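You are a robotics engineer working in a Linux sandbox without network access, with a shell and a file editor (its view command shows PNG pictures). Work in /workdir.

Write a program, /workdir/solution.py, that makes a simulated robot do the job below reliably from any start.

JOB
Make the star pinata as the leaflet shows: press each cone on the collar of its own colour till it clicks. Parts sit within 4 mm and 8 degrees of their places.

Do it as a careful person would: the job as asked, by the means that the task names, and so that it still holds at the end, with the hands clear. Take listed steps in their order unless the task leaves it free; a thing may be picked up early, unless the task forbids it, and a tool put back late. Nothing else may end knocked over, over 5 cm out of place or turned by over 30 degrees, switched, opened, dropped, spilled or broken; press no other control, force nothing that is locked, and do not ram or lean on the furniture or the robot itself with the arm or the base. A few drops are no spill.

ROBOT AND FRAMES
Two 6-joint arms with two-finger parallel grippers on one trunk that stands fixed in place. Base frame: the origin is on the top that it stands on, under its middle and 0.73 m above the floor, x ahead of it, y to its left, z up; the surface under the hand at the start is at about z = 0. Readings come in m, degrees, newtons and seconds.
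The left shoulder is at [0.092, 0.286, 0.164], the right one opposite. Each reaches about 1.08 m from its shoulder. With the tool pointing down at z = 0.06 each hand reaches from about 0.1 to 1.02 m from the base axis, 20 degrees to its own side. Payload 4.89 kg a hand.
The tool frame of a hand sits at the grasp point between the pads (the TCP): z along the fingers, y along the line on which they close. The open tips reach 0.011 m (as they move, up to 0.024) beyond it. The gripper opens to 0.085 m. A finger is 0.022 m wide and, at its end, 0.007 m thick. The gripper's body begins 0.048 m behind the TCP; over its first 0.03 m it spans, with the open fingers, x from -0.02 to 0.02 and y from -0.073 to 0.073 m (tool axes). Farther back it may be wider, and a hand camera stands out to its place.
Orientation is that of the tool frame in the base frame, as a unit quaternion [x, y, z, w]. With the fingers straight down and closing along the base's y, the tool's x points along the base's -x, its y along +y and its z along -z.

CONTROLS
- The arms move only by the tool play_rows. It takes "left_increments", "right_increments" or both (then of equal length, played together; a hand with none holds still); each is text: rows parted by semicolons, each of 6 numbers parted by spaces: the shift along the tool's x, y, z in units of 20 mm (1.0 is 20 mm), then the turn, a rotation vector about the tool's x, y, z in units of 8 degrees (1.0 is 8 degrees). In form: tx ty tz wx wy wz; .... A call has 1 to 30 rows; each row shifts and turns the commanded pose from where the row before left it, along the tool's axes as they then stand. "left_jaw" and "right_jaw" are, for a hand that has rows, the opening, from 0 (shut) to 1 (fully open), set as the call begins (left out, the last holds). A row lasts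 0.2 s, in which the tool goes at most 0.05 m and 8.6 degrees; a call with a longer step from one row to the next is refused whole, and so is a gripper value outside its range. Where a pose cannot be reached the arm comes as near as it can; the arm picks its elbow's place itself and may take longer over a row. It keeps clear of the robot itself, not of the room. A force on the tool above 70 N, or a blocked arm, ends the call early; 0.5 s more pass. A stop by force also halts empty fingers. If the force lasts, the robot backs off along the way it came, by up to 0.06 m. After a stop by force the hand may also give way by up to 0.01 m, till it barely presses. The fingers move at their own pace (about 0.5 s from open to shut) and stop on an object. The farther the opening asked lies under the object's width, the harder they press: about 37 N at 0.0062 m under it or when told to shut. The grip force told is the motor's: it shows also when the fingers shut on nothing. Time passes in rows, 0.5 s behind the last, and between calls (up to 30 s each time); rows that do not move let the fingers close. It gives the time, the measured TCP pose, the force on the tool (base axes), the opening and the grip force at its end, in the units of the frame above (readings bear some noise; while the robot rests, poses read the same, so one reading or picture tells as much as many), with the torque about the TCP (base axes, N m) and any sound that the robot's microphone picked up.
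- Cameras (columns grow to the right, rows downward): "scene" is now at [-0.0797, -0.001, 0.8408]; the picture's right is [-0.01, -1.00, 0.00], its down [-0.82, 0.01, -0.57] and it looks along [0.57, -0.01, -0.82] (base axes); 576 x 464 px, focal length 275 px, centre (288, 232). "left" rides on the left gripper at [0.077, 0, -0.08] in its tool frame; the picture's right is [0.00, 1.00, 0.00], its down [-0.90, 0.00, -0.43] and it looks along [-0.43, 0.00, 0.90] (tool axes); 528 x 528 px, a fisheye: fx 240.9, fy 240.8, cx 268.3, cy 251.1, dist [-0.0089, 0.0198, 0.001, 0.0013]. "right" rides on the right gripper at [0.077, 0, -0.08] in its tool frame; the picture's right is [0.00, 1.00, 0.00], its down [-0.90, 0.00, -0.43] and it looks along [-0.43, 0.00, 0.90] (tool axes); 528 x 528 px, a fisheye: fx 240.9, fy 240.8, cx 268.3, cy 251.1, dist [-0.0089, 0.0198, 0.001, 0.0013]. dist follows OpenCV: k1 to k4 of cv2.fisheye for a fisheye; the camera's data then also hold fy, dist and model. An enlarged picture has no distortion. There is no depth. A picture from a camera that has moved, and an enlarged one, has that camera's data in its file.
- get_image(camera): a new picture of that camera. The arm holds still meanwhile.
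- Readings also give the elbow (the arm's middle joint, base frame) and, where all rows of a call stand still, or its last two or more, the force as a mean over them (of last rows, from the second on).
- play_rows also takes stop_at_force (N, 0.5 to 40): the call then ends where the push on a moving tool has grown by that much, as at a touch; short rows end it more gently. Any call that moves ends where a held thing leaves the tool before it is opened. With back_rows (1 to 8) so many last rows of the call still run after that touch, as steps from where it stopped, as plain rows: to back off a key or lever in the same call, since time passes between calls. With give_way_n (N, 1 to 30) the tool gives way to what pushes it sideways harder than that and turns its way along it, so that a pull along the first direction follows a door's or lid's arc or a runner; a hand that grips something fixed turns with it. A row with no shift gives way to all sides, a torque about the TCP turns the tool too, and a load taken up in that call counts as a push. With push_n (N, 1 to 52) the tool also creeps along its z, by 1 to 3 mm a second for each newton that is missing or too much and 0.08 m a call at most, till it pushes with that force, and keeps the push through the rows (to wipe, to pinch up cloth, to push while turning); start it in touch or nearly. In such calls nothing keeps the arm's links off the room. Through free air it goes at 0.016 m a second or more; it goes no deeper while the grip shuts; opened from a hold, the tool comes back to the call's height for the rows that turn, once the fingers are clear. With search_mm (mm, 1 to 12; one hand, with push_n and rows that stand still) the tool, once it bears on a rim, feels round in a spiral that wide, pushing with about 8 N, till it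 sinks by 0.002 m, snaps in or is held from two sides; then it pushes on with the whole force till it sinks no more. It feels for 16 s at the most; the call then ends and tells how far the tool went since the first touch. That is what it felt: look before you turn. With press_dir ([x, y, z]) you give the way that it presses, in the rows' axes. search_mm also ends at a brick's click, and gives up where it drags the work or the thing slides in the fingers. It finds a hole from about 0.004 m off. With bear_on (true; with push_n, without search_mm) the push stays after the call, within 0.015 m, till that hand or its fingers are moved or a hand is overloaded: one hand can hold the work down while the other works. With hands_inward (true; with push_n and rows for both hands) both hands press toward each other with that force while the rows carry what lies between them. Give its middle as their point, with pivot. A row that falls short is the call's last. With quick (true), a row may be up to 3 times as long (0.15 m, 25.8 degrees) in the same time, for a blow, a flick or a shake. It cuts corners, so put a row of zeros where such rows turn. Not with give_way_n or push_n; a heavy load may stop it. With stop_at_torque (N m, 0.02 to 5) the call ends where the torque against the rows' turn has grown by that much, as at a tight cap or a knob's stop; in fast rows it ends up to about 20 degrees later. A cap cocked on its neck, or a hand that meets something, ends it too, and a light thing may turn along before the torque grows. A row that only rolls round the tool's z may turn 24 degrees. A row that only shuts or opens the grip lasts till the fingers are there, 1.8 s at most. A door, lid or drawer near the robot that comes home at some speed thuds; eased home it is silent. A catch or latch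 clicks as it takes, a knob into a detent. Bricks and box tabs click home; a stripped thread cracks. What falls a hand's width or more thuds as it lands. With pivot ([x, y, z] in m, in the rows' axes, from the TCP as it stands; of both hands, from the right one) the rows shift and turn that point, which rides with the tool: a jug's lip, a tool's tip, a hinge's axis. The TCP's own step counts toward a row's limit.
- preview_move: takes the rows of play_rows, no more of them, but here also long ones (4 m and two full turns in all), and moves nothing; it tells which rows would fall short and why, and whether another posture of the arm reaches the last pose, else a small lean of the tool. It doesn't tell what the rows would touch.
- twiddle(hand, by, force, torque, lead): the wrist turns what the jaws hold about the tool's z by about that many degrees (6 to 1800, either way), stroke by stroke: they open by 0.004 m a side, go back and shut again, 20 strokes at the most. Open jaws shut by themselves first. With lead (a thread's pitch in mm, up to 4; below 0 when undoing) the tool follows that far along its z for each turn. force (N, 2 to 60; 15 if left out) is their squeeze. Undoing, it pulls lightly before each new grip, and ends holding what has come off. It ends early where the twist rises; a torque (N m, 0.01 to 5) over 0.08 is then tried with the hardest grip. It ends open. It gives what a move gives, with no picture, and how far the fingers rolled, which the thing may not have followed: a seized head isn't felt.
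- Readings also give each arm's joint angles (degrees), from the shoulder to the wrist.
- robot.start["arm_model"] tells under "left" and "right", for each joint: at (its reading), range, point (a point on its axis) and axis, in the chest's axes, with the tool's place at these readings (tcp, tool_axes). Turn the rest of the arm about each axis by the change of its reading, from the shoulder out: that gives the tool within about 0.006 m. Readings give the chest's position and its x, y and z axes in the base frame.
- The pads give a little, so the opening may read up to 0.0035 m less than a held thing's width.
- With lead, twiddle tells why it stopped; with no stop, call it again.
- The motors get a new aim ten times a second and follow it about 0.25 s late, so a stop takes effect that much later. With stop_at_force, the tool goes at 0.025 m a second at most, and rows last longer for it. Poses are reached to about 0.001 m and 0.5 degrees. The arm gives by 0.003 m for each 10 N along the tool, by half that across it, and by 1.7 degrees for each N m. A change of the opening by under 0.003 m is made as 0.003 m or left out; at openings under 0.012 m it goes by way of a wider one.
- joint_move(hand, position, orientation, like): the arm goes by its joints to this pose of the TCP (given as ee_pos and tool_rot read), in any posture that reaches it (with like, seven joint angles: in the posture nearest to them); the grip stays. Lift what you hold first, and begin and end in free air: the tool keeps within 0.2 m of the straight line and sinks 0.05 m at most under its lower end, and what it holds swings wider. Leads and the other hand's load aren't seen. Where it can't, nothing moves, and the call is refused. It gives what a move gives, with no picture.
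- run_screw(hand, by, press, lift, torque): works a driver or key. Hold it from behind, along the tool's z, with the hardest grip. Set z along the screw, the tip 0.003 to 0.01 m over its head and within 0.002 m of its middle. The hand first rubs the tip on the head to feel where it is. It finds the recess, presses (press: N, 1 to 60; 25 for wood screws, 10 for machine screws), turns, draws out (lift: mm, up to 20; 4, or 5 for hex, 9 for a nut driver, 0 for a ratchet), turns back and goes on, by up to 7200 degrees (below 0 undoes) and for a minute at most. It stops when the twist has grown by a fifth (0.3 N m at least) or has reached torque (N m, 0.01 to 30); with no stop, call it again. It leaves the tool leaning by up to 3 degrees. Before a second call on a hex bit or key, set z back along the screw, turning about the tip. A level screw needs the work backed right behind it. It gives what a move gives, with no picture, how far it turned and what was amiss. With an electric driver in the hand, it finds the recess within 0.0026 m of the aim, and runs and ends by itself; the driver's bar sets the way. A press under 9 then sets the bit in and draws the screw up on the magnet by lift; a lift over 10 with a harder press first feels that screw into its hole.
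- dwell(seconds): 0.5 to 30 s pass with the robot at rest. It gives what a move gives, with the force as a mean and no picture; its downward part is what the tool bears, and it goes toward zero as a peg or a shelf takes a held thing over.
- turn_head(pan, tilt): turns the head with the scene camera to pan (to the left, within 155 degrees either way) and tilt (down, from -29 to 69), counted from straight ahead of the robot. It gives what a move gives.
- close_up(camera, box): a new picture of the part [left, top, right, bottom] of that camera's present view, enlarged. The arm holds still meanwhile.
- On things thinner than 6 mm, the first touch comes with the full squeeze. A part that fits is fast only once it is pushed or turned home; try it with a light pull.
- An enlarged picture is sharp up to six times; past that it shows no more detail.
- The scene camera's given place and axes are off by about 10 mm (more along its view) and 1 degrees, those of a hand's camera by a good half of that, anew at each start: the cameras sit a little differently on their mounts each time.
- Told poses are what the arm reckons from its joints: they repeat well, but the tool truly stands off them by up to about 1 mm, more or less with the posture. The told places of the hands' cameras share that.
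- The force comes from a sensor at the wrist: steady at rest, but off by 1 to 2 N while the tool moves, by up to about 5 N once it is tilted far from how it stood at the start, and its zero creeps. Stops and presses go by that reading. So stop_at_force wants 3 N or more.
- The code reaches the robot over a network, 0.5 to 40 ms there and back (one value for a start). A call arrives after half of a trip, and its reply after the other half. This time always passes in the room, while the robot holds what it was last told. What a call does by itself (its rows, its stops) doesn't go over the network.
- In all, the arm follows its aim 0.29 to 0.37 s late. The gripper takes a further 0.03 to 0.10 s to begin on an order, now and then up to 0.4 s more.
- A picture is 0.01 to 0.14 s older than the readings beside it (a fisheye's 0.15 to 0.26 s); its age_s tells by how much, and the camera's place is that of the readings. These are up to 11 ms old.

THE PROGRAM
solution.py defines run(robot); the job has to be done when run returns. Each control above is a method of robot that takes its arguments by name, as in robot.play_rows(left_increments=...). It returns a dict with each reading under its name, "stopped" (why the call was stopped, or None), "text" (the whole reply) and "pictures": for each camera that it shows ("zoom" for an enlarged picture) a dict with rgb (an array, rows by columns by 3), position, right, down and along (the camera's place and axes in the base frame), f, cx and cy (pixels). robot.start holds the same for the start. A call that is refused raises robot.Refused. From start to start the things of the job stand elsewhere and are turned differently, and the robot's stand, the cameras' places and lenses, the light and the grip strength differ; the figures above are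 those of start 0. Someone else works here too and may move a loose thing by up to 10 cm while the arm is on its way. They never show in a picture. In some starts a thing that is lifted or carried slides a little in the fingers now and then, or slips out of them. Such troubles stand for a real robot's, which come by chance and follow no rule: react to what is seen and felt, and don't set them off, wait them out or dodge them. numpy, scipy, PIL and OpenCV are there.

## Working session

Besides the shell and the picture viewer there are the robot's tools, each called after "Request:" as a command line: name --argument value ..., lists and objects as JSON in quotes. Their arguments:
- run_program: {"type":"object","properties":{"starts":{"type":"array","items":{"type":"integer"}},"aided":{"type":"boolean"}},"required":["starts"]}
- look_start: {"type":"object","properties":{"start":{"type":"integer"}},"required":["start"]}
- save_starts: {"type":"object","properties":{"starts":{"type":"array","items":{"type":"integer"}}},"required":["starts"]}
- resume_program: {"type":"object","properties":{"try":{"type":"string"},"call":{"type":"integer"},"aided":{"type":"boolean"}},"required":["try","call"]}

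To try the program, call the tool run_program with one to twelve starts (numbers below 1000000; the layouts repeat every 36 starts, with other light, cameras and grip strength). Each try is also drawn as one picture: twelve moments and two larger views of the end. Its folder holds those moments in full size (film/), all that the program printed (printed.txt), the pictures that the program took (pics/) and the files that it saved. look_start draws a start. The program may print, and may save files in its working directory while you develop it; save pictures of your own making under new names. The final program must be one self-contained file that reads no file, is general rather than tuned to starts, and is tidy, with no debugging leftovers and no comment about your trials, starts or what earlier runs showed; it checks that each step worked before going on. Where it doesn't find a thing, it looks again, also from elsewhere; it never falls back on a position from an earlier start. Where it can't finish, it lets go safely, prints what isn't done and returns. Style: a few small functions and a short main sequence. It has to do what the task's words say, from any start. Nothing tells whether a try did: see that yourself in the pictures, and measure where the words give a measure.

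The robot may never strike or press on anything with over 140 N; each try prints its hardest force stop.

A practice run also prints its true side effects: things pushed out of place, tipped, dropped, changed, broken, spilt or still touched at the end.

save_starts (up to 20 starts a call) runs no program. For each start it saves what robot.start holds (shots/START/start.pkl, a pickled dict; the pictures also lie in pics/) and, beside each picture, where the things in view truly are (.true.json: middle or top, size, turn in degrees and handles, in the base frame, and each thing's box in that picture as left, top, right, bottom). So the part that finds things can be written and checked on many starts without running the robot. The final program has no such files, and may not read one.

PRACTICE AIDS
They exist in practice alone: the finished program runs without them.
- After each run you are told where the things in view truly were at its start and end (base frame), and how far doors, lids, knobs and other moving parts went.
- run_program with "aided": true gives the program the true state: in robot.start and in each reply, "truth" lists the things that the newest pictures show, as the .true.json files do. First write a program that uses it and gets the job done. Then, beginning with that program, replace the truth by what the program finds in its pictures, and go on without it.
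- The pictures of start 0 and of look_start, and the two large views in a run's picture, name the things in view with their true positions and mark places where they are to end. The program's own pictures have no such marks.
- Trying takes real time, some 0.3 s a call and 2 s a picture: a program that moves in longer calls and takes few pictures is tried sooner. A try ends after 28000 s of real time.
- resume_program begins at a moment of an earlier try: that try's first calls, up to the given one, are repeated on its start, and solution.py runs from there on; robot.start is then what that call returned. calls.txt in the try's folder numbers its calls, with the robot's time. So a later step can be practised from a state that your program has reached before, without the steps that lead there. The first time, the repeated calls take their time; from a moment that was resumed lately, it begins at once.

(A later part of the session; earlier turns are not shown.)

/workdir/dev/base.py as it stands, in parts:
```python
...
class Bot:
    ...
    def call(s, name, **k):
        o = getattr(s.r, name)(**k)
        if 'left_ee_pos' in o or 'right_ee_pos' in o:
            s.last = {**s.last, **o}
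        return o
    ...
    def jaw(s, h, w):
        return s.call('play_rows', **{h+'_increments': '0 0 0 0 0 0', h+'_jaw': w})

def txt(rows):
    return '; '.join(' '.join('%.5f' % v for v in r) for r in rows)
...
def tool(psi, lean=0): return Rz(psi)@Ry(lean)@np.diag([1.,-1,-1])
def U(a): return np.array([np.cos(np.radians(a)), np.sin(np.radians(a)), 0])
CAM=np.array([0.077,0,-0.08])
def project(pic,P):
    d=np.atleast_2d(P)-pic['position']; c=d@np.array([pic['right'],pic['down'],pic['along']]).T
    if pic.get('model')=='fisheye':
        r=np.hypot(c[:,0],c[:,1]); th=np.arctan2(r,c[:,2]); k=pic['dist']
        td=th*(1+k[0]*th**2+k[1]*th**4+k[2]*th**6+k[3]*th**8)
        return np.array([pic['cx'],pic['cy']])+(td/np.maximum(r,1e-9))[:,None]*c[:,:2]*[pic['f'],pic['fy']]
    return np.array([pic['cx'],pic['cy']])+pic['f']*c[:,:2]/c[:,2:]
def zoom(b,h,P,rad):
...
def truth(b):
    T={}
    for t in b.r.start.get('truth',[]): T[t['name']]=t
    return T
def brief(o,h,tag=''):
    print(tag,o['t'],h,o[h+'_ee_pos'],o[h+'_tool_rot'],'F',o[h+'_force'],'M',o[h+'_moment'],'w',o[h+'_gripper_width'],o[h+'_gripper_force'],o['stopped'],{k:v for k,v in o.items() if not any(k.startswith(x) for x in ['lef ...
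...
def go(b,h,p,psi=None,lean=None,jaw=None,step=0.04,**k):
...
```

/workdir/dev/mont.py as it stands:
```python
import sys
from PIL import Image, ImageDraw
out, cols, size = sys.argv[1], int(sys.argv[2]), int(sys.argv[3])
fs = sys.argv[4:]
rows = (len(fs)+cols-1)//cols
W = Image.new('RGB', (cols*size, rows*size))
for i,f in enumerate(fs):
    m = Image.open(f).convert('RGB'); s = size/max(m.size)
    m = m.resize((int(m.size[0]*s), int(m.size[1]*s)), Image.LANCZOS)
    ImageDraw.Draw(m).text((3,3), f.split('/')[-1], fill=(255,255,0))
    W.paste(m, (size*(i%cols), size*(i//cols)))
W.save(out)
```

View /workdir/m.png

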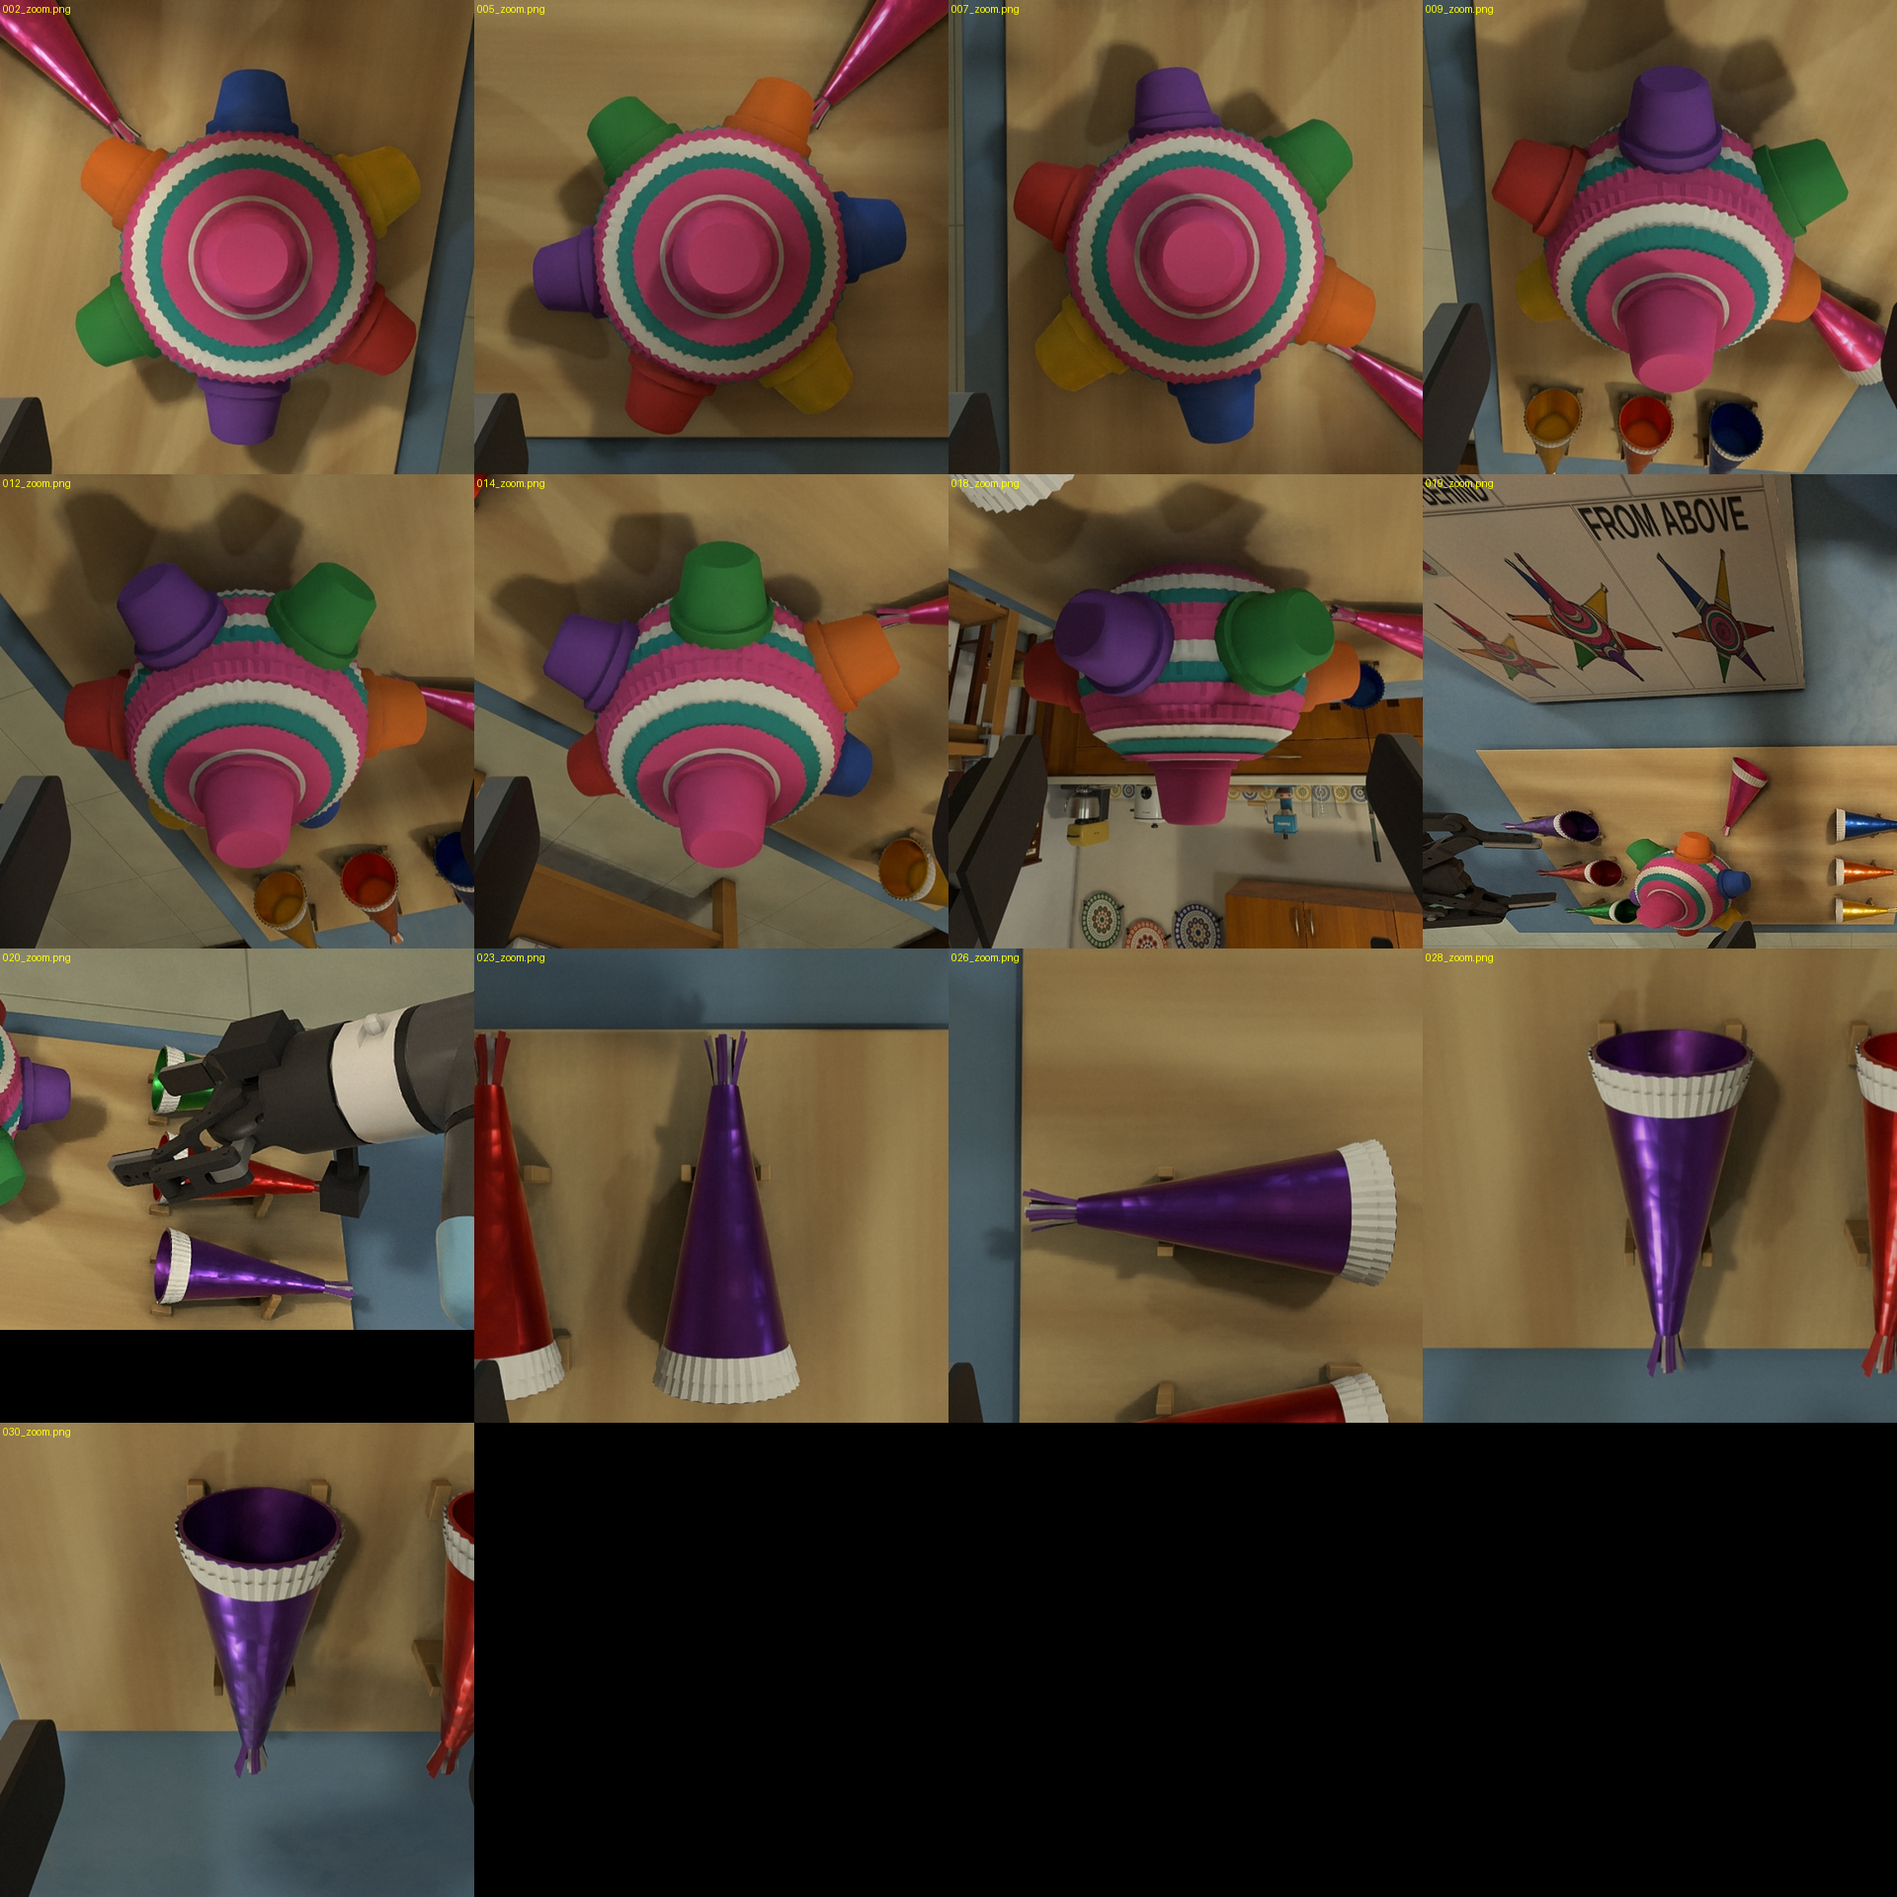

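```bash
cd /workdir; cat > dev/geo1.py <<'EOF'
import pickle, numpy as np, cv2, sys
sys.path.insert(0,'dev')
from base import *
from scipy.optimize import least_squares
log=pickle.load(open('runs/007_start26/geo.pkl','rb'))
H={'red':(0,8),'yellow':(45,7),'blue':(222,18),'orange':(19,7),'green':(120,25),'purple':(280,22)}
names=['red','yellow','blue','orange','green','purple']
def mask(rgb,n):
    hsv=cv2.cvtColor(cv2.GaussianBlur(rgb,(0,0),1).astype(np.float32)/255,cv2.COLOR_RGB2HSV)
    h,w=H[n]; s={'yellow':0.8,'orange':0.7,'red':0.6}.get(n,0.35)
    m=(np.abs((hsv[...,0]-h+180)%360-180)<w)&(hsv[...,1]>s)
    return cv2.morphologyEx(m.astype(np.uint8),cv2.MORPH_OPEN,np.ones((3,3)))
def cam(pic,e):
    A=np.array([pic['right'],pic['down'],pic['along']]).T
    A2=A@Rot.from_rotvec(e[3:6]).as_matrix(); q=dict(pic); q['position']=pic['position']+A@e[:3]
    q['right'],q['down'],q['along']=A2.T; return q
t=np.linspace(0,2*np.pi,48,endpoint=False)
def ring(c,a,r):
    u=np.cross(a,[0.1,0.2,1.0]); u/=np.linalg.norm(u); v=np.cross(a,u)
    return c+r*(np.cos(t)[:,None]*u+np.sin(t)[:,None]*v)
D=np.array([[np.cos(a),np.sin(a)] for a in np.linspace(0,2*np.pi,180,endpoint=False)])
def sd(P,Q): return (P@D.T-(Q@D.T).max(0)).max(1)
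def collar(x,k):
    a=U(x[9]+60*k); c=x[6:9]
    return np.r_[ring(c+a*x[10],a,x[11]),ring(c+a*0.080,a,x[12])], c,a
x=np.r_[np.zeros(6),0.585,0.008,0.068,-22,0.105,0.017,0.023]
for it,gate in enumerate([25,14,8,4,3]):
    obs=[]
    for i,(pose,pic) in enumerate(log[:7]):
        for k,n in enumerate(names):
            cs,_=cv2.findContours(mask(pic['rgb'],n),cv2.RETR_EXTERNAL,cv2.CHAIN_APPROX_NONE)
            Q,c,a=collar(x,k); q=cam(pic,x)
            if (q['position']-c)@a<-0.03: continue
            mid=project(q,c+a*0.095)[0]
            cs=[C for C in cs if len(C)>100 and cv2.pointPolygonTest(C,tuple(mid),True)>-10]
            if not cs: continue
            P=cs[0][::3,0].astype(float)
            P2=P+0.5*(P-P.mean(0))/np.linalg.norm(P-P.mean(0),axis=1)[:,None]
            base=project(q,np.r_[ring(c+a*0.084,a,0.03),ring(c+a*0.06,a,0.03)])
            tip=project(q,ring(c+a*x[10],a,x[11]))
            keep=(np.abs(sd(P2,project(q,Q)))<gate)&((sd(P2,base)>0)|(np.abs(sd(P2,tip))<gate))
            obs.append((pic,k,P2[keep]))
    f=lambda x: np.r_[np.concatenate([sd(P,project(cam(pic,x),collar(x,k)[0])) for pic,k,P in obs]),x[:3]/0.005,x[3:6]/0.01]
    r=least_squares(f,x,loss='soft_l1',x_scale=[.001]*3+[.002]*3+[.001]*3+[.5]+[.001]*3); x=r.x
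    print(np.round(x,4),len(r.fun),np.median(np.abs(r.fun)))
np.save('dev/x26.npy',x)
ims=[]
for pose,pic in log[:7]:
    im=pic['rgb'].copy(); q=cam(pic,x)
    for k in range(6):
        for p in project(q,collar(x,k)[0]): cv2.circle(im,tuple(np.round(p).astype(int)),1,(255,255,255),-1)
    ims.append(im)
Image.fromarray(np.vstack([np.hstack(ims[1:4]),np.hstack(ims[4:7])])).save('m.png')
EOF
python3 dev/geo1.py
```

```text
[-4.80000e-03 -9.00000e-04  3.50000e-03  2.33000e-02 -4.00000e-04
  8.50000e-03  5.86500e-01  8.10000e-03  6.84000e-02 -2.23328e+01
  1.07800e-01  1.70000e-02  2.49000e-02] 1601 1.1966940103134647
[-5.00000e-03 -1.50000e-03  9.40000e-03  2.08000e-02  1.00000e-03
  8.60000e-03  5.86500e-01  8.10000e-03  6.77000e-02 -2.23268e+01
  1.06000e-01  1.68000e-02  2.42000e-02] 1370 0.9943028489410644
[-5.1000e-03 -1.5000e-03  9.4000e-03  2.0900e-02  1.2000e-03  8.8000e-03
  5.8650e-01  8.1000e-03  6.7700e-02 -2.2339e+01  1.0600e-01  1.6900e-02
  2.4200e-02] 1301 0.9981074925825055
[-4.90000e-03 -1.70000e-03  9.40000e-03  2.03000e-02  7.00000e-04
  9.70000e-03  5.86500e-01  8.10000e-03  6.76000e-02 -2.23919e+01
  1.06000e-01  1.69000e-02  2.42000e-02] 1288 0.9980690071707556
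[-4.9000e-03 -1.8000e-03  9.7000e-03  2.0100e-02  7.0000e-04  1.0100e-02
  5.8650e-01  8.1000e-03  6.7600e-02 -2.2409e+01  1.0600e-01  1.6800e-02
  2.4200e-02] 1258 0.9815259149102644
```

View /workdir/m.png

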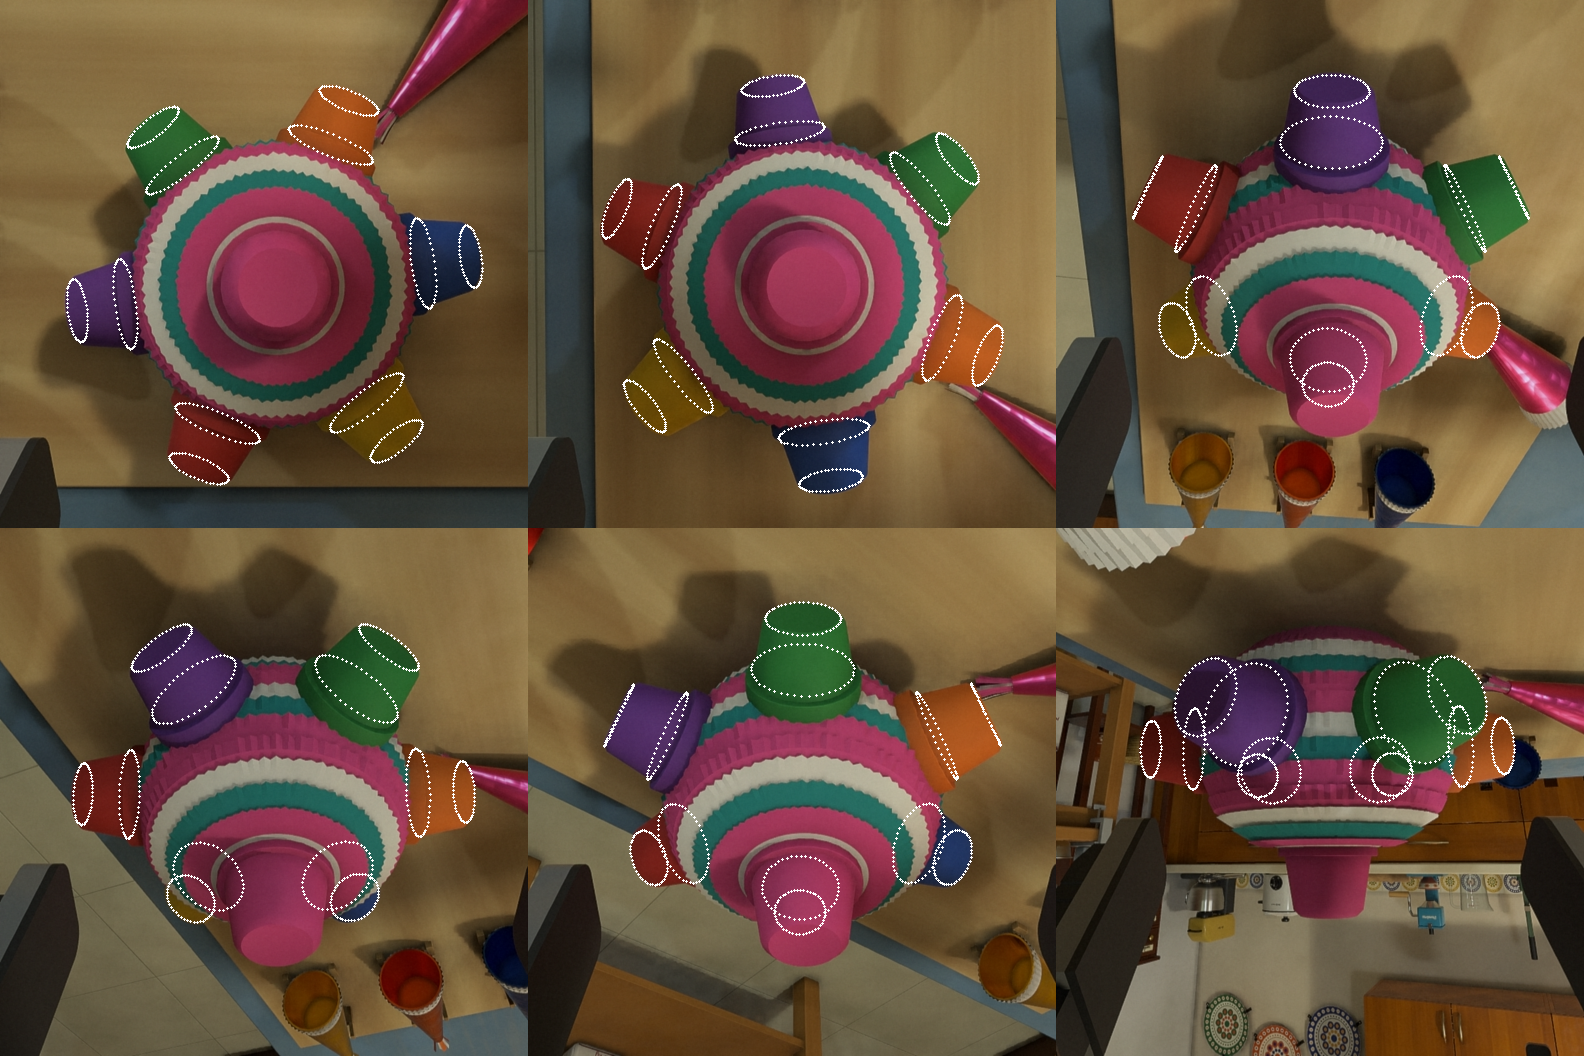

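```bash
cd /workdir; cat > dev/geo2.py <<'EOF'
import pickle, numpy as np, cv2, sys
sys.path.insert(0,'dev')
from base import *
log=pickle.load(open('runs/007_start26/geo.pkl','rb')); x=np.load('dev/x26.npy')
def cam(pic,e):
    A=np.array([pic['right'],pic['down'],pic['along']]).T
    A2=A@Rot.from_rotvec(e[3:6]).as_matrix(); q=dict(pic); q['position']=pic['position']+A@e[:3]
    q['right'],q['down'],q['along']=A2.T; return q
def rect(i,o,a,srange,rr,S=8000):
    """rectify onto the plane through the axis that faces the camera"""
    q=cam(log[i][1],x); v=q['position']-o; v-=a*(v@a); v/=np.linalg.norm(v); u=np.cross(a,v)
    s=np.arange(*srange,1/S); r=np.arange(-rr,rr,1/S)
    P=o+s[None,:,None]*a+r[:,None,None]*u
    px=project(q,P.reshape(-1,3)).reshape(len(r),len(s),2).astype(np.float32)
    im=cv2.remap(q['rgb'],px[...,0],px[...,1],cv2.INTER_CUBIC); im=np.clip(im*1.3,0,255).astype(np.uint8)
    for k in range(int(np.ceil(srange[0]*200)),int(srange[1]*200)+1):
        c=int((k/200-srange[0])*S); cv2.line(im,(c,0),(c,len(r)),(255,255,255) if k%2==0 else (150,150,150),1)
        if k%2==0: cv2.putText(im,str(k*5),(c+2,12),0,0.4,(0,255,255),1)
    for k in range(-6,7):
        c=int((k/200+rr)*S); cv2.line(im,(0,c),(len(s),c),(255,255,255) if k%2==0 else (150,150,150),1)
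    return im
c=x[6:9]
A=rect(4,c,U(x[9]),(0.06,0.115),0.033); B=rect(5,c,U(x[9]+180),(0.06,0.115),0.033)
C=rect(6,np.r_[c[:2],0],np.array([0,0,1.]),(0.11,0.165),0.033)
o=np.array([0.4765,-0.241+0.0655,0.037])
E=rect(7,o,np.array([0,-1.,0]),(-0.015,0.15),0.033)
F=rect(8,o,np.array([0,-1.,0]),(-0.015,0.15),0.033)
top=np.hstack([A,B,C]); w=min(top.shape[1],E.shape[1])
Image.fromarray(np.vstack([top[:,:w],E[:,:w],F[:,:w]])).save('m.png')
EOF
python3 dev/geo2.py
```

```text
(no output)
```

View /workdir/m.png

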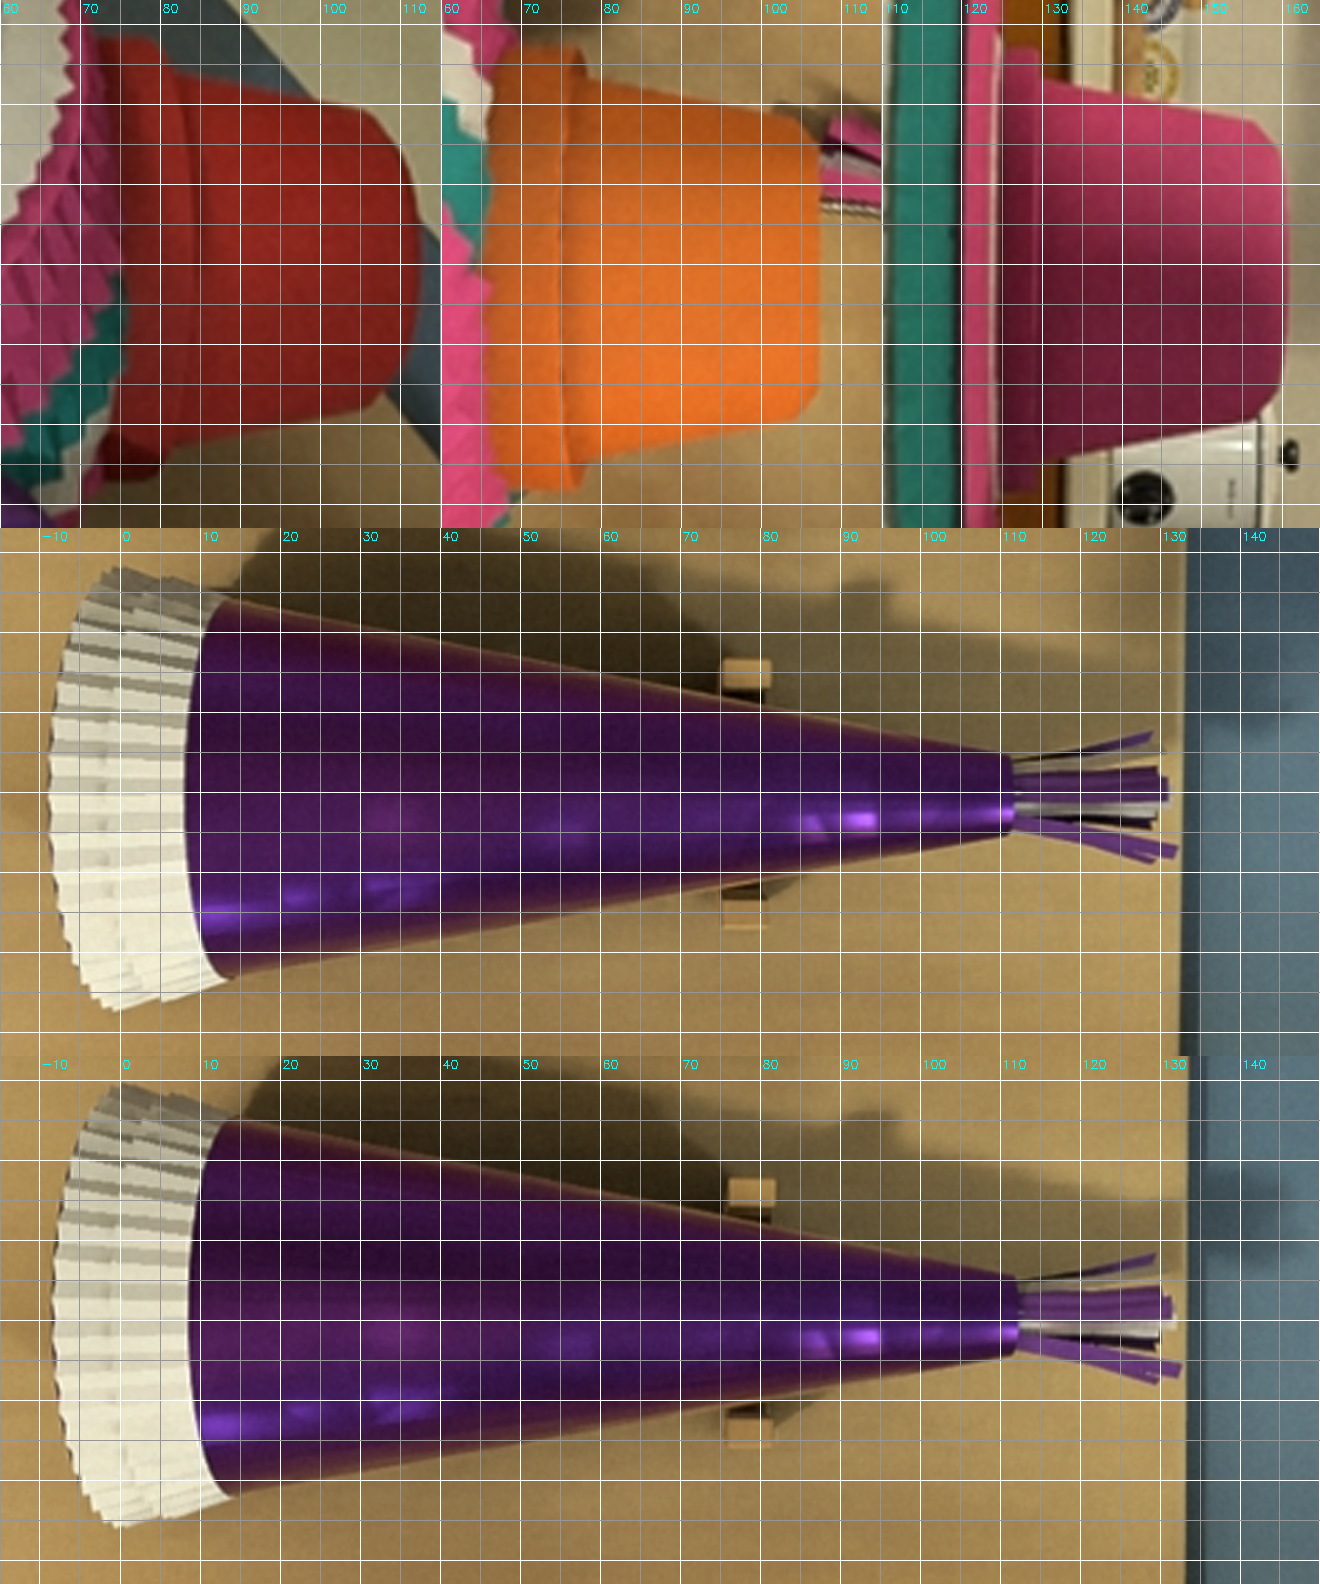

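```bash
cd /workdir; cat > dev/e3.py <<'EOF'
import pickle
def run(robot):
    b = Bot(robot); T=truth(b); log=[]
    ball=np.array(T['pinata ball']['centre']); yaw=T['pinata ball']['yaw']
    def cam_at(h,c,psi,lean):
        o=go(b,h,np.array(c)-tool(psi,lean)@CAM,psi,lean); brief(o,h)
    go(b,'left',[0.58,0.24,0.22],180,0,jaw=0.06/0.085)
    cam_at('right',[0.58,-0.14,0.32],270,55)
    log.append((b.pose('left'),zoom(b,'right',[0.58,0.24,0.3],0.15)))
    go(b,'left',[0.58,0.24,0.22],90,0)
    log.append((b.pose('left'),zoom(b,'right',[0.58,0.24,0.3],0.15)))
    pickle.dump(log,open('grip.pkl','wb'))
    L=15
    cone=np.array(T['blue cone']['centre']); g=cone+U(90)*(0.032-0.0655)
    go(b,'left',g+[0,0,0.10],90,L,jaw=0.062/0.085)
    robot.get_image(camera='left')
    brief(go(b,'left',g,90,L,stop_at_force=5),'left','down')
    brief(b.jaw('left',0.040/0.085),'left','grip')
    robot.get_image(camera='left')
    brief(go(b,'left',g+[0,0,0.07],90,L),'left','up')
    robot.get_image(camera='left')
    zoom(b,'scene',g,0.15)
    a=yaw+300
    go(b,'right',ball+U(a)*0.091+[0,0,0.2],a,L,jaw=0.062/0.085)
    go(b,'right',ball+U(a)*0.091+[0,0,0.06],a,L)
    brief(go(b,'right',ball+U(a)*0.091,a,L,stop_at_force=5),'right','down')
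    brief(b.jaw('right',0),'right','grip')
    robot.get_image(camera='right')
    a=yaw+120
    go(b,'left',ball+U(a)*(0.115+0.032)+[0,0,0.04],a,L)
    brief(go(b,'left',ball+U(a)*(0.115+0.032),a,L),'left','pre')
    robot.get_image(camera='left')
    zoom(b,'scene',ball,0.2)
    o=go(b,'left',ball+U(a)*(0.070+0.032),a,L,stop_at_force=5); brief(o,'left','touch'); brief(o,'right')
    print((ball-o['left_ee_pos'])@U(a))
    zoom(b,'scene',ball,0.2)
    d=tool(a,L).T@-U(a)
    for i in range(14):
        o=b.call('play_rows',left_increments=txt([np.r_[d*0.001/0.02,0,0,0]])); brief(o,'left','push'); brief(o,'right','    ')
        print((ball-o['left_ee_pos'])@U(a))
        if 'click' in o['text'] or np.linalg.norm(o['left_force'])>50: print(o['text']); break
    zoom(b,'scene',ball,0.2)
    brief(b.jaw('left',0.062/0.085),'left','open')
    go(b,'left',b.pose('left')[0]+[0,0,0.12])
    brief(b.jaw('right',0.062/0.085),'right','open')
    go(b,'right',b.pose('right')[0]+[0,0,0.12])
    zoom(b,'scene',ball,0.2)
    print(robot.get_image(camera='scene')['truth'])
EOF
cat dev/base.py dev/e3.py > solution.py
```

```text
(no output)
```

Request:
run_program --starts '[26]' --aided true

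```text
start 26: the program ran to its end; ended at 46 s after 45 calls; force stops 0; side effects: none; picture: runs/008_start26/film.png
truly, at the start (base frame, m): pinata ball middle [0.585, 0.008, 0.068], turned -22.0 degrees; red cone middle [0.565, -0.241, 0.037], turned 90.0 degrees; yellow cone middle [0.655, 0.345, 0.037], turned 90.0 degrees; blue cone middle [0.475, 0.345, 0.037], turned 90.0 degrees; orange cone middle [0.565, 0.345, 0.037], turned 90.0 degrees; green cone middle [0.655, -0.241, 0.037], turned 90.0 degrees; purple cone middle [0.475, -0.241, 0.037], turned 90.0 degrees; pink cone middle [0.444, 0.113, 0.027], turned -41.0 degrees; pinata board middle [0.535, 0.052, 0.019], turned 90.0 degrees; pinata leaflet middle [0.2, -0.002, 0.133], turned 92.0 degrees
truly, at the end (base frame, m): pinata ball middle [0.585, 0.011, 0.068], turned -22.0 degrees; red cone middle [0.565, -0.241, 0.037], turned 19.0 degrees; yellow cone middle [0.655, 0.345, 0.037], turned 162.0 degrees; blue cone middle [0.565, 0.154, 0.067], turned -170.0 degrees; orange cone middle [0.565, 0.345, 0.037], turned 162.0 degrees; green cone middle [0.655, -0.241, 0.037], turned 19.0 degrees; purple cone middle [0.475, -0.241, 0.037], turned 19.0 degrees; pink cone middle [0.44, 0.108, 0.026], turned -108.0 degrees; pinata board middle [0.535, 0.052, 0.019], turned 90.0 degrees; pinata leaflet middle [0.2, -0.002, 0.133], turned 92.0 degrees
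01, 0.02] w 0.0464 23.5 None {'heard': 'snap'}
     39.4 right [0.5992, -0.0876, 0.0682] [0.748, -0.651, -0.097, -0.084] F [2.5, -17.0, 0.3] M [-0.04, -0.1, 0.19] w 0.0461 41.6 None {'heard': 'snap'}
-0.10735469785783201
push 40.2 left [0.5707, 0.114, 0.0681] [0.649, 0.751, -0.084, 0.094] F [-2.4, 20.1, 1.5] M [-0.04, 0.01, 0.0] w 0.0464 23.6 None {}
     40.2 right [0.5992, -0.088, 0.0682] [0.749, -0.651, -0.096, -0.083] F [2.0, -17.8, 0.2] M [-0.1, -0.1, 0.31] w 0.0461 41.4 None {}
-0.1069585906303354
push 41.0 left [0.5707, 0.1134, 0.0678] [0.649, 0.751, -0.083, 0.094] F [-3.0, 21.8, 1.1] M [0.02, -0.04, 0.01] w 0.0464 23.3 None {}
     41.0 right [0.5992, -0.0887, 0.068] [0.749, -0.651, -0.096, -0.083] F [1.9, -20.5, 0.3] M [0.0, 0.06, 0.26] w 0.0461 41.4 None {}
-0.10636442978909044
open 42.1 left [0.5712, 0.1066, 0.0672] [0.651, 0.748, -0.086, 0.097] F [0.2, 0.0, -0.4] M [-0.05, 0.04, -0.01] w 0.0625 0.1 None {}
open 44.4 right [0.5978, -0.0825, 0.068] [0.748, -0.651, -0.098, -0.086] F [1.4, 0.0, 0.6] M [0.01, 0.18, 0.05] w 0.0616 0.0 None {}
[{'name': 'pinata ball', 'centre': [0.585, 0.011, 0.068], 'size': [0.147, 0.147, 0.118], 'yaw': -22.0, 'tilt': 0, 'foot_top_z': [0.009, 0.127]}, {'name': 'red cone', 'centre': [0.565, -0.241, 0.037], 'size': [0.055, 0.055, 0.131], 'yaw': 19.0, 'tilt': 90, 'foot_top_z': [0.009, 0.064]}, {'name': 'yellow cone', 'centre': [0.655, 0.345, 0.037], 'size': [0.055, 0.055, 0.131], 'yaw': 162.0, 'tilt': 90, 'foot_top_z': [0.009, 0.064]}, {'name': 'blue cone', 'centre': [0.565, 0.154, 0.067], 'size': [0.055, 0.055, 0.131], 'yaw': -170.0, 'tilt': 90, 'foot_top_z': [0.04, 0.095]}, {'name': 'orange cone', 'centre': [0.565, 0.345, 0.037], 'size': [0.055, 0.055, 0.131], 'yaw': 162.0, 'tilt': 90, 'foot_top_z': [0.009, 0.064]}, {'name': 'green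 cone', 'centre': [0.655, -0.241, 0.037], 'size': [0.055, 0.055, 0.131], 'yaw': 19.0, 'tilt': 90, 'foot_top_z': [0.009, 0.064]}, {'name': 'purple cone', 'centre': [0.475, -0.241, 0.037], 'size': [0.055, 0.055, 0.131], 'yaw': 19.0, 'tilt': 90, 'foot_top_z': [0.009, 0.064]}, {'name': 'pink cone', 'centre': [0.44, 0.108, 0.026], 'size': [0.055, 0.055, 0.131], 'yaw': -108.0, 'tilt': 99, 'foot_top_z': [-0.019, 0.072]}, {'name': 'pinata board', 'centre': [0.535, 0.052, 0.019], 'size': [0.74, 0.36, 0.038], 'yaw': 90.0, 'tilt': 0, 'foot_top_z': [0.0, 0.038]}, {'name': 'pinata leaflet', 'centre': [0.2, -0.002, 0.133], 'size': [0.42, 0.193, 0.265], 'yaw': 92.0, 'tilt': 0, 'foot_top_z': [0.0, 0.265]}]
```

```bash
cd /workdir; cut -c1-200 runs/008_start26/printed.txt | head -60; python3 dev/mont.py m.png 4 450 $(ls runs/008_start26/pics/*.png | grep -v /000)
```

```text
 5.1 right [0.5804, -0.0306, 0.3374] [-0.626, 0.627, 0.326, 0.329] F [2.4, 1.7, 0.5] M [-0.14, 0.15, 0.26] w 0.0851 0.0 None {}
down 14.3 left [0.4745, 0.3117, 0.0373] [0.702, 0.7, -0.094, 0.09] F [-0.3, -0.2, 0.2] M [0.01, -0.01, 0.03] w 0.0632 0.1 None {}
grip 15.3 left [0.4745, 0.3117, 0.0374] [0.702, 0.7, -0.094, 0.09] F [0.0, 0.4, 0.8] M [-0.05, 0.02, 0.02] w 0.0455 20.0 None {}
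up 16.4 left [0.4747, 0.3119, 0.1068] [0.699, 0.703, -0.09, 0.092] F [-0.1, 0.0, -1.2] M [-0.06, 0.0, 0.0] w 0.0455 20.4 None {}
down 22.6 right [0.5978, -0.0819, 0.0676] [0.748, -0.652, -0.099, -0.083] F [1.2, 0.0, 0.0] M [0.03, 0.15, 0.06] w 0.0619 0.0 None {}
grip 24.3 right [0.5978, -0.0822, 0.0678] [0.748, -0.651, -0.1, -0.086] F [0.0, 0.0, 0.9] M [-0.01, 0.1, 0.19] w 0.0461 41.3 None {}
pre 27.0 left [0.5644, 0.1542, 0.0683] [0.649, 0.749, -0.085, 0.103] F [-0.1, -0.7, -0.3] M [0.05, -0.01, 0.03] w 0.0464 23.1 None {}
touch 29.3 left [0.5699, 0.1206, 0.0682] [0.649, 0.749, -0.087, 0.099] F [-0.5, 0.7, -0.4] M [-0.01, -0.04, 0.01] w 0.0464 23.7 stopped in row 2 (left hand): the force on the tool changed by as much a
 29.3 right [0.5978, -0.0824, 0.0681] [0.748, -0.651, -0.098, -0.085] F [0.9, -2.0, 0.4] M [-0.05, 0.13, 0.05] w 0.0461 41.7 stopped in row 2 (left hand): the force on the tool changed by as much as w
-0.11360569836479782
push 30.2 left [0.5692, 0.1208, 0.0679] [0.649, 0.75, -0.087, 0.098] F [-0.6, 2.4, -0.2] M [0.05, 0.0, 0.01] w 0.0464 23.4 None {}
     30.2 right [0.5978, -0.0825, 0.0681] [0.748, -0.65, -0.098, -0.086] F [0.8, -1.9, 0.5] M [0.16, 0.18, 0.03] w 0.0461 41.2 None {}
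-0.11390117314921817
push 31.0 left [0.5694, 0.1206, 0.0679] [0.649, 0.75, -0.087, 0.098] F [-0.8, 2.8, -0.1] M [0.04, -0.02, 0.01] w 0.0464 23.6 None {}
     31.0 right [0.5978, -0.0827, 0.0681] [0.748, -0.65, -0.098, -0.086] F [1.0, -3.0, 0.4] M [0.15, 0.17, 0.04] w 0.0461 41.8 None {}
-0.11367528491527784
push 31.8 left [0.5698, 0.1197, 0.0678] [0.649, 0.75, -0.087, 0.098] F [-1.2, 5.3, 0.0] M [0.05, 0.01, -0.01] w 0.0464 23.1 None {}
     31.8 right [0.598, -0.0836, 0.068] [0.748, -0.651, -0.098, -0.086] F [0.4, -5.0, 1.6] M [-0.06, 0.08, 0.06] w 0.0461 41.8 None {}
-0.1127283744130264
push 32.7 left [0.5701, 0.1189, 0.0677] [0.649, 0.75, -0.087, 0.098] F [-1.3, 7.6, 0.4] M [0.0, -0.01, 0.02] w 0.0464 23.6 None {}
     32.7 right [0.5983, -0.0842, 0.068] [0.748, -0.651, -0.098, -0.085] F [2.3, -6.6, 0.5] M [-0.12, 0.14, -0.08] w 0.0461 41.8 None {}
-0.11189440802774511
push 33.5 left [0.57, 0.1184, 0.0676] [0.649, 0.75, -0.087, 0.098] F [-2.5, 9.7, 0.6] M [-0.01, -0.05, -0.01] w 0.0464 23.3 None {}
     33.5 right [0.5983, -0.0846, 0.068] [0.748, -0.651, -0.098, -0.085] F [1.6, -8.6, 0.7] M [0.03, 0.1, 0.07] w 0.0461 42.2 None {}
-0.11141319130347035
push 34.4 left [0.5705, 0.118, 0.0677] [0.649, 0.75, -0.087, 0.098] F [-1.7, 10.8, 0.3] M [0.03, 0.0, 0.0] w 0.0464 23.3 None {}
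     34.4 right [0.5984, -0.0852, 0.0681] [0.748, -0.651, -0.098, -0.085] F [2.1, -9.9, 0.4] M [-0.02, -0.05, 0.11] w 0.0461 41.5 None {}
-0.11094749752549367
push 35.2 left [0.5705, 0.1176, 0.0675] [0.649, 0.75, -0.087, 0.098] F [-2.6, 11.9, 0.9] M [0.03, -0.05, -0.01] w 0.0464 23.4 None {}
     35.2 right [0.5984, -0.0855, 0.0681] [0.748, -0.651, -0.097, -0.085] F [2.8, -10.8, 0.5] M [-0.02, 0.12, 0.06] w 0.0461 42.0 None {}
-0.11055139029799706
push 36.0 left [0.5704, 0.117, 0.0675] [0.649, 0.749, -0.086, 0.097] F [-1.1, 13.9, 0.9] M [-0.06, 0.01, 0.08] w 0.0464 23.2 None {}
     36.0 right [0.5986, -0.0863, 0.0682] [0.749, -0.65, -0.097, -0.084] F [2.1, -11.7, 0.7] M [-0.09, -0.05, 0.16] w 0.0461 41.4 None {}
-0.10997114676684813
push 36.9 left [0.5705, 0.1167, 0.0675] [0.649, 0.75, -0.085, 0.096] F [-1.8, 15.3, 0.6] M [-0.09, -0.02, 0.02] w 0.0464 23.5 None {}
     36.9 right [0.5988, -0.0866, 0.0682] [0.748, -0.651, -0.097, -0.085] F [1.9, -13.5, 1.1] M [0.05, 0.03, 0.26] w 0.0461 41.6 None {}
-0.10966014903612963
push 37.7 left [0.5704, 0.1159, 0.0675] [0.649, 0.75, -0.085, 0.095] F [-2.7, 17.1, 1.7] M [-0.11, -0.06, 0.02] w 0.0464 23.6 None {}
     37.7 right [0.599, -0.0871, 0.068] [0.749, -0.651, -0.097, -0.084] F [3.6, -14.9, 0.0] M [-0.19, 0.45, -0.06] w 0.0461 41.7 None {}
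-0.10888185189123238
push 38.5 left [0.5708, 0.1154, 0.0675] [0.649, 0.75, -0.085, 0.095] F [-1.9, 17.8, 1.4] M [-0.02, -0.01, 0.03] w 0.0464 23.6 None {}
     38.5 right [0.5991, -0.0875, 0.068] [0.748, -0.651, -0.097, -0.084] F [2.7, -15.7, 0.2] M [-0.15, -0.03, 0.24] w 0.0461 41.4 None {}
-0.10833104861647758
push 39.4 left [0.5707, 0.1144, 0.0681] [0.649, 0.75, -0.084, 0.094] F [-2.5, 19.3, 3.1] M [-0.07, -0.01, 0.02] w 0.0464 23.5 None {'heard': 'snap'}
     39.4 right [0.5992, -0.0876, 0.0682] [0.748, -0.651, -0.097, -0.084] F [2.5, -17.0, 0.3] M [-0.04, -0.1, 0.19] w 0.0461 41.6 None {'heard': 'snap'}
-0.10735469785783201
push 40.2 left [0.5707, 0.114, 0.0681] [0.649, 0.751, -0.084, 0.094] F [-2.4, 20.1, 1.5] M [-0.04, 0.01, 0.0] w 0.0464 23.6 None {}
     40.2 right [0.5992, -0.088, 0.0682] [0.749, -0.651, -0.096, -0.083] F [2.0, -17.8, 0.2] M [-0.1, -0.1, 0.31] w 0.0461 41.4 None {}
-0.1069585906303354
push 41.0 left [0.5707, 0.1134, 0.0678] [0.649, 0.751, -0.083, 0.094] F [-3.0, 21.8, 1.1] M [0.02, -0.04, 0.01] w 0.0464 23.3 None {}
     41.0 right [0.5992, -0.0887, 0.068] [0.749, -0.651, -0.096, -0.083] F [1.9, -20.5, 0.3] M [0.0, 0.06, 0.26] w 0.0461 41.4 None {}
-0.10636442978909044
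open 42.1 left [0.5712, 0.1066, 0.0672] [0.651, 0.748, -0.086, 0.097] F [0.2, 0.0, -0.4] M [-0.05, 0.04, -0.01] w 0.0625 0.1 None {}
open 44.4 right [0.5978, -0.0825, 0.068] [0.748, -0.651, -0.098, -0.086] F [1.4, 0.0, 0.6] M [0.01, 0.18, 0.05] w 0.0616 0.0 None {}
[{'name': 'pinata ball', 'centre': [0.585, 0.011, 0.068], 'size': [0.147, 0.147, 0.118], 'yaw': -22.0, 'tilt': 0, 'foot_top_z': [0.009, 0.127]}, {'name': 'red cone', 'centre': [0.565, -0.241, 0.037], 
```

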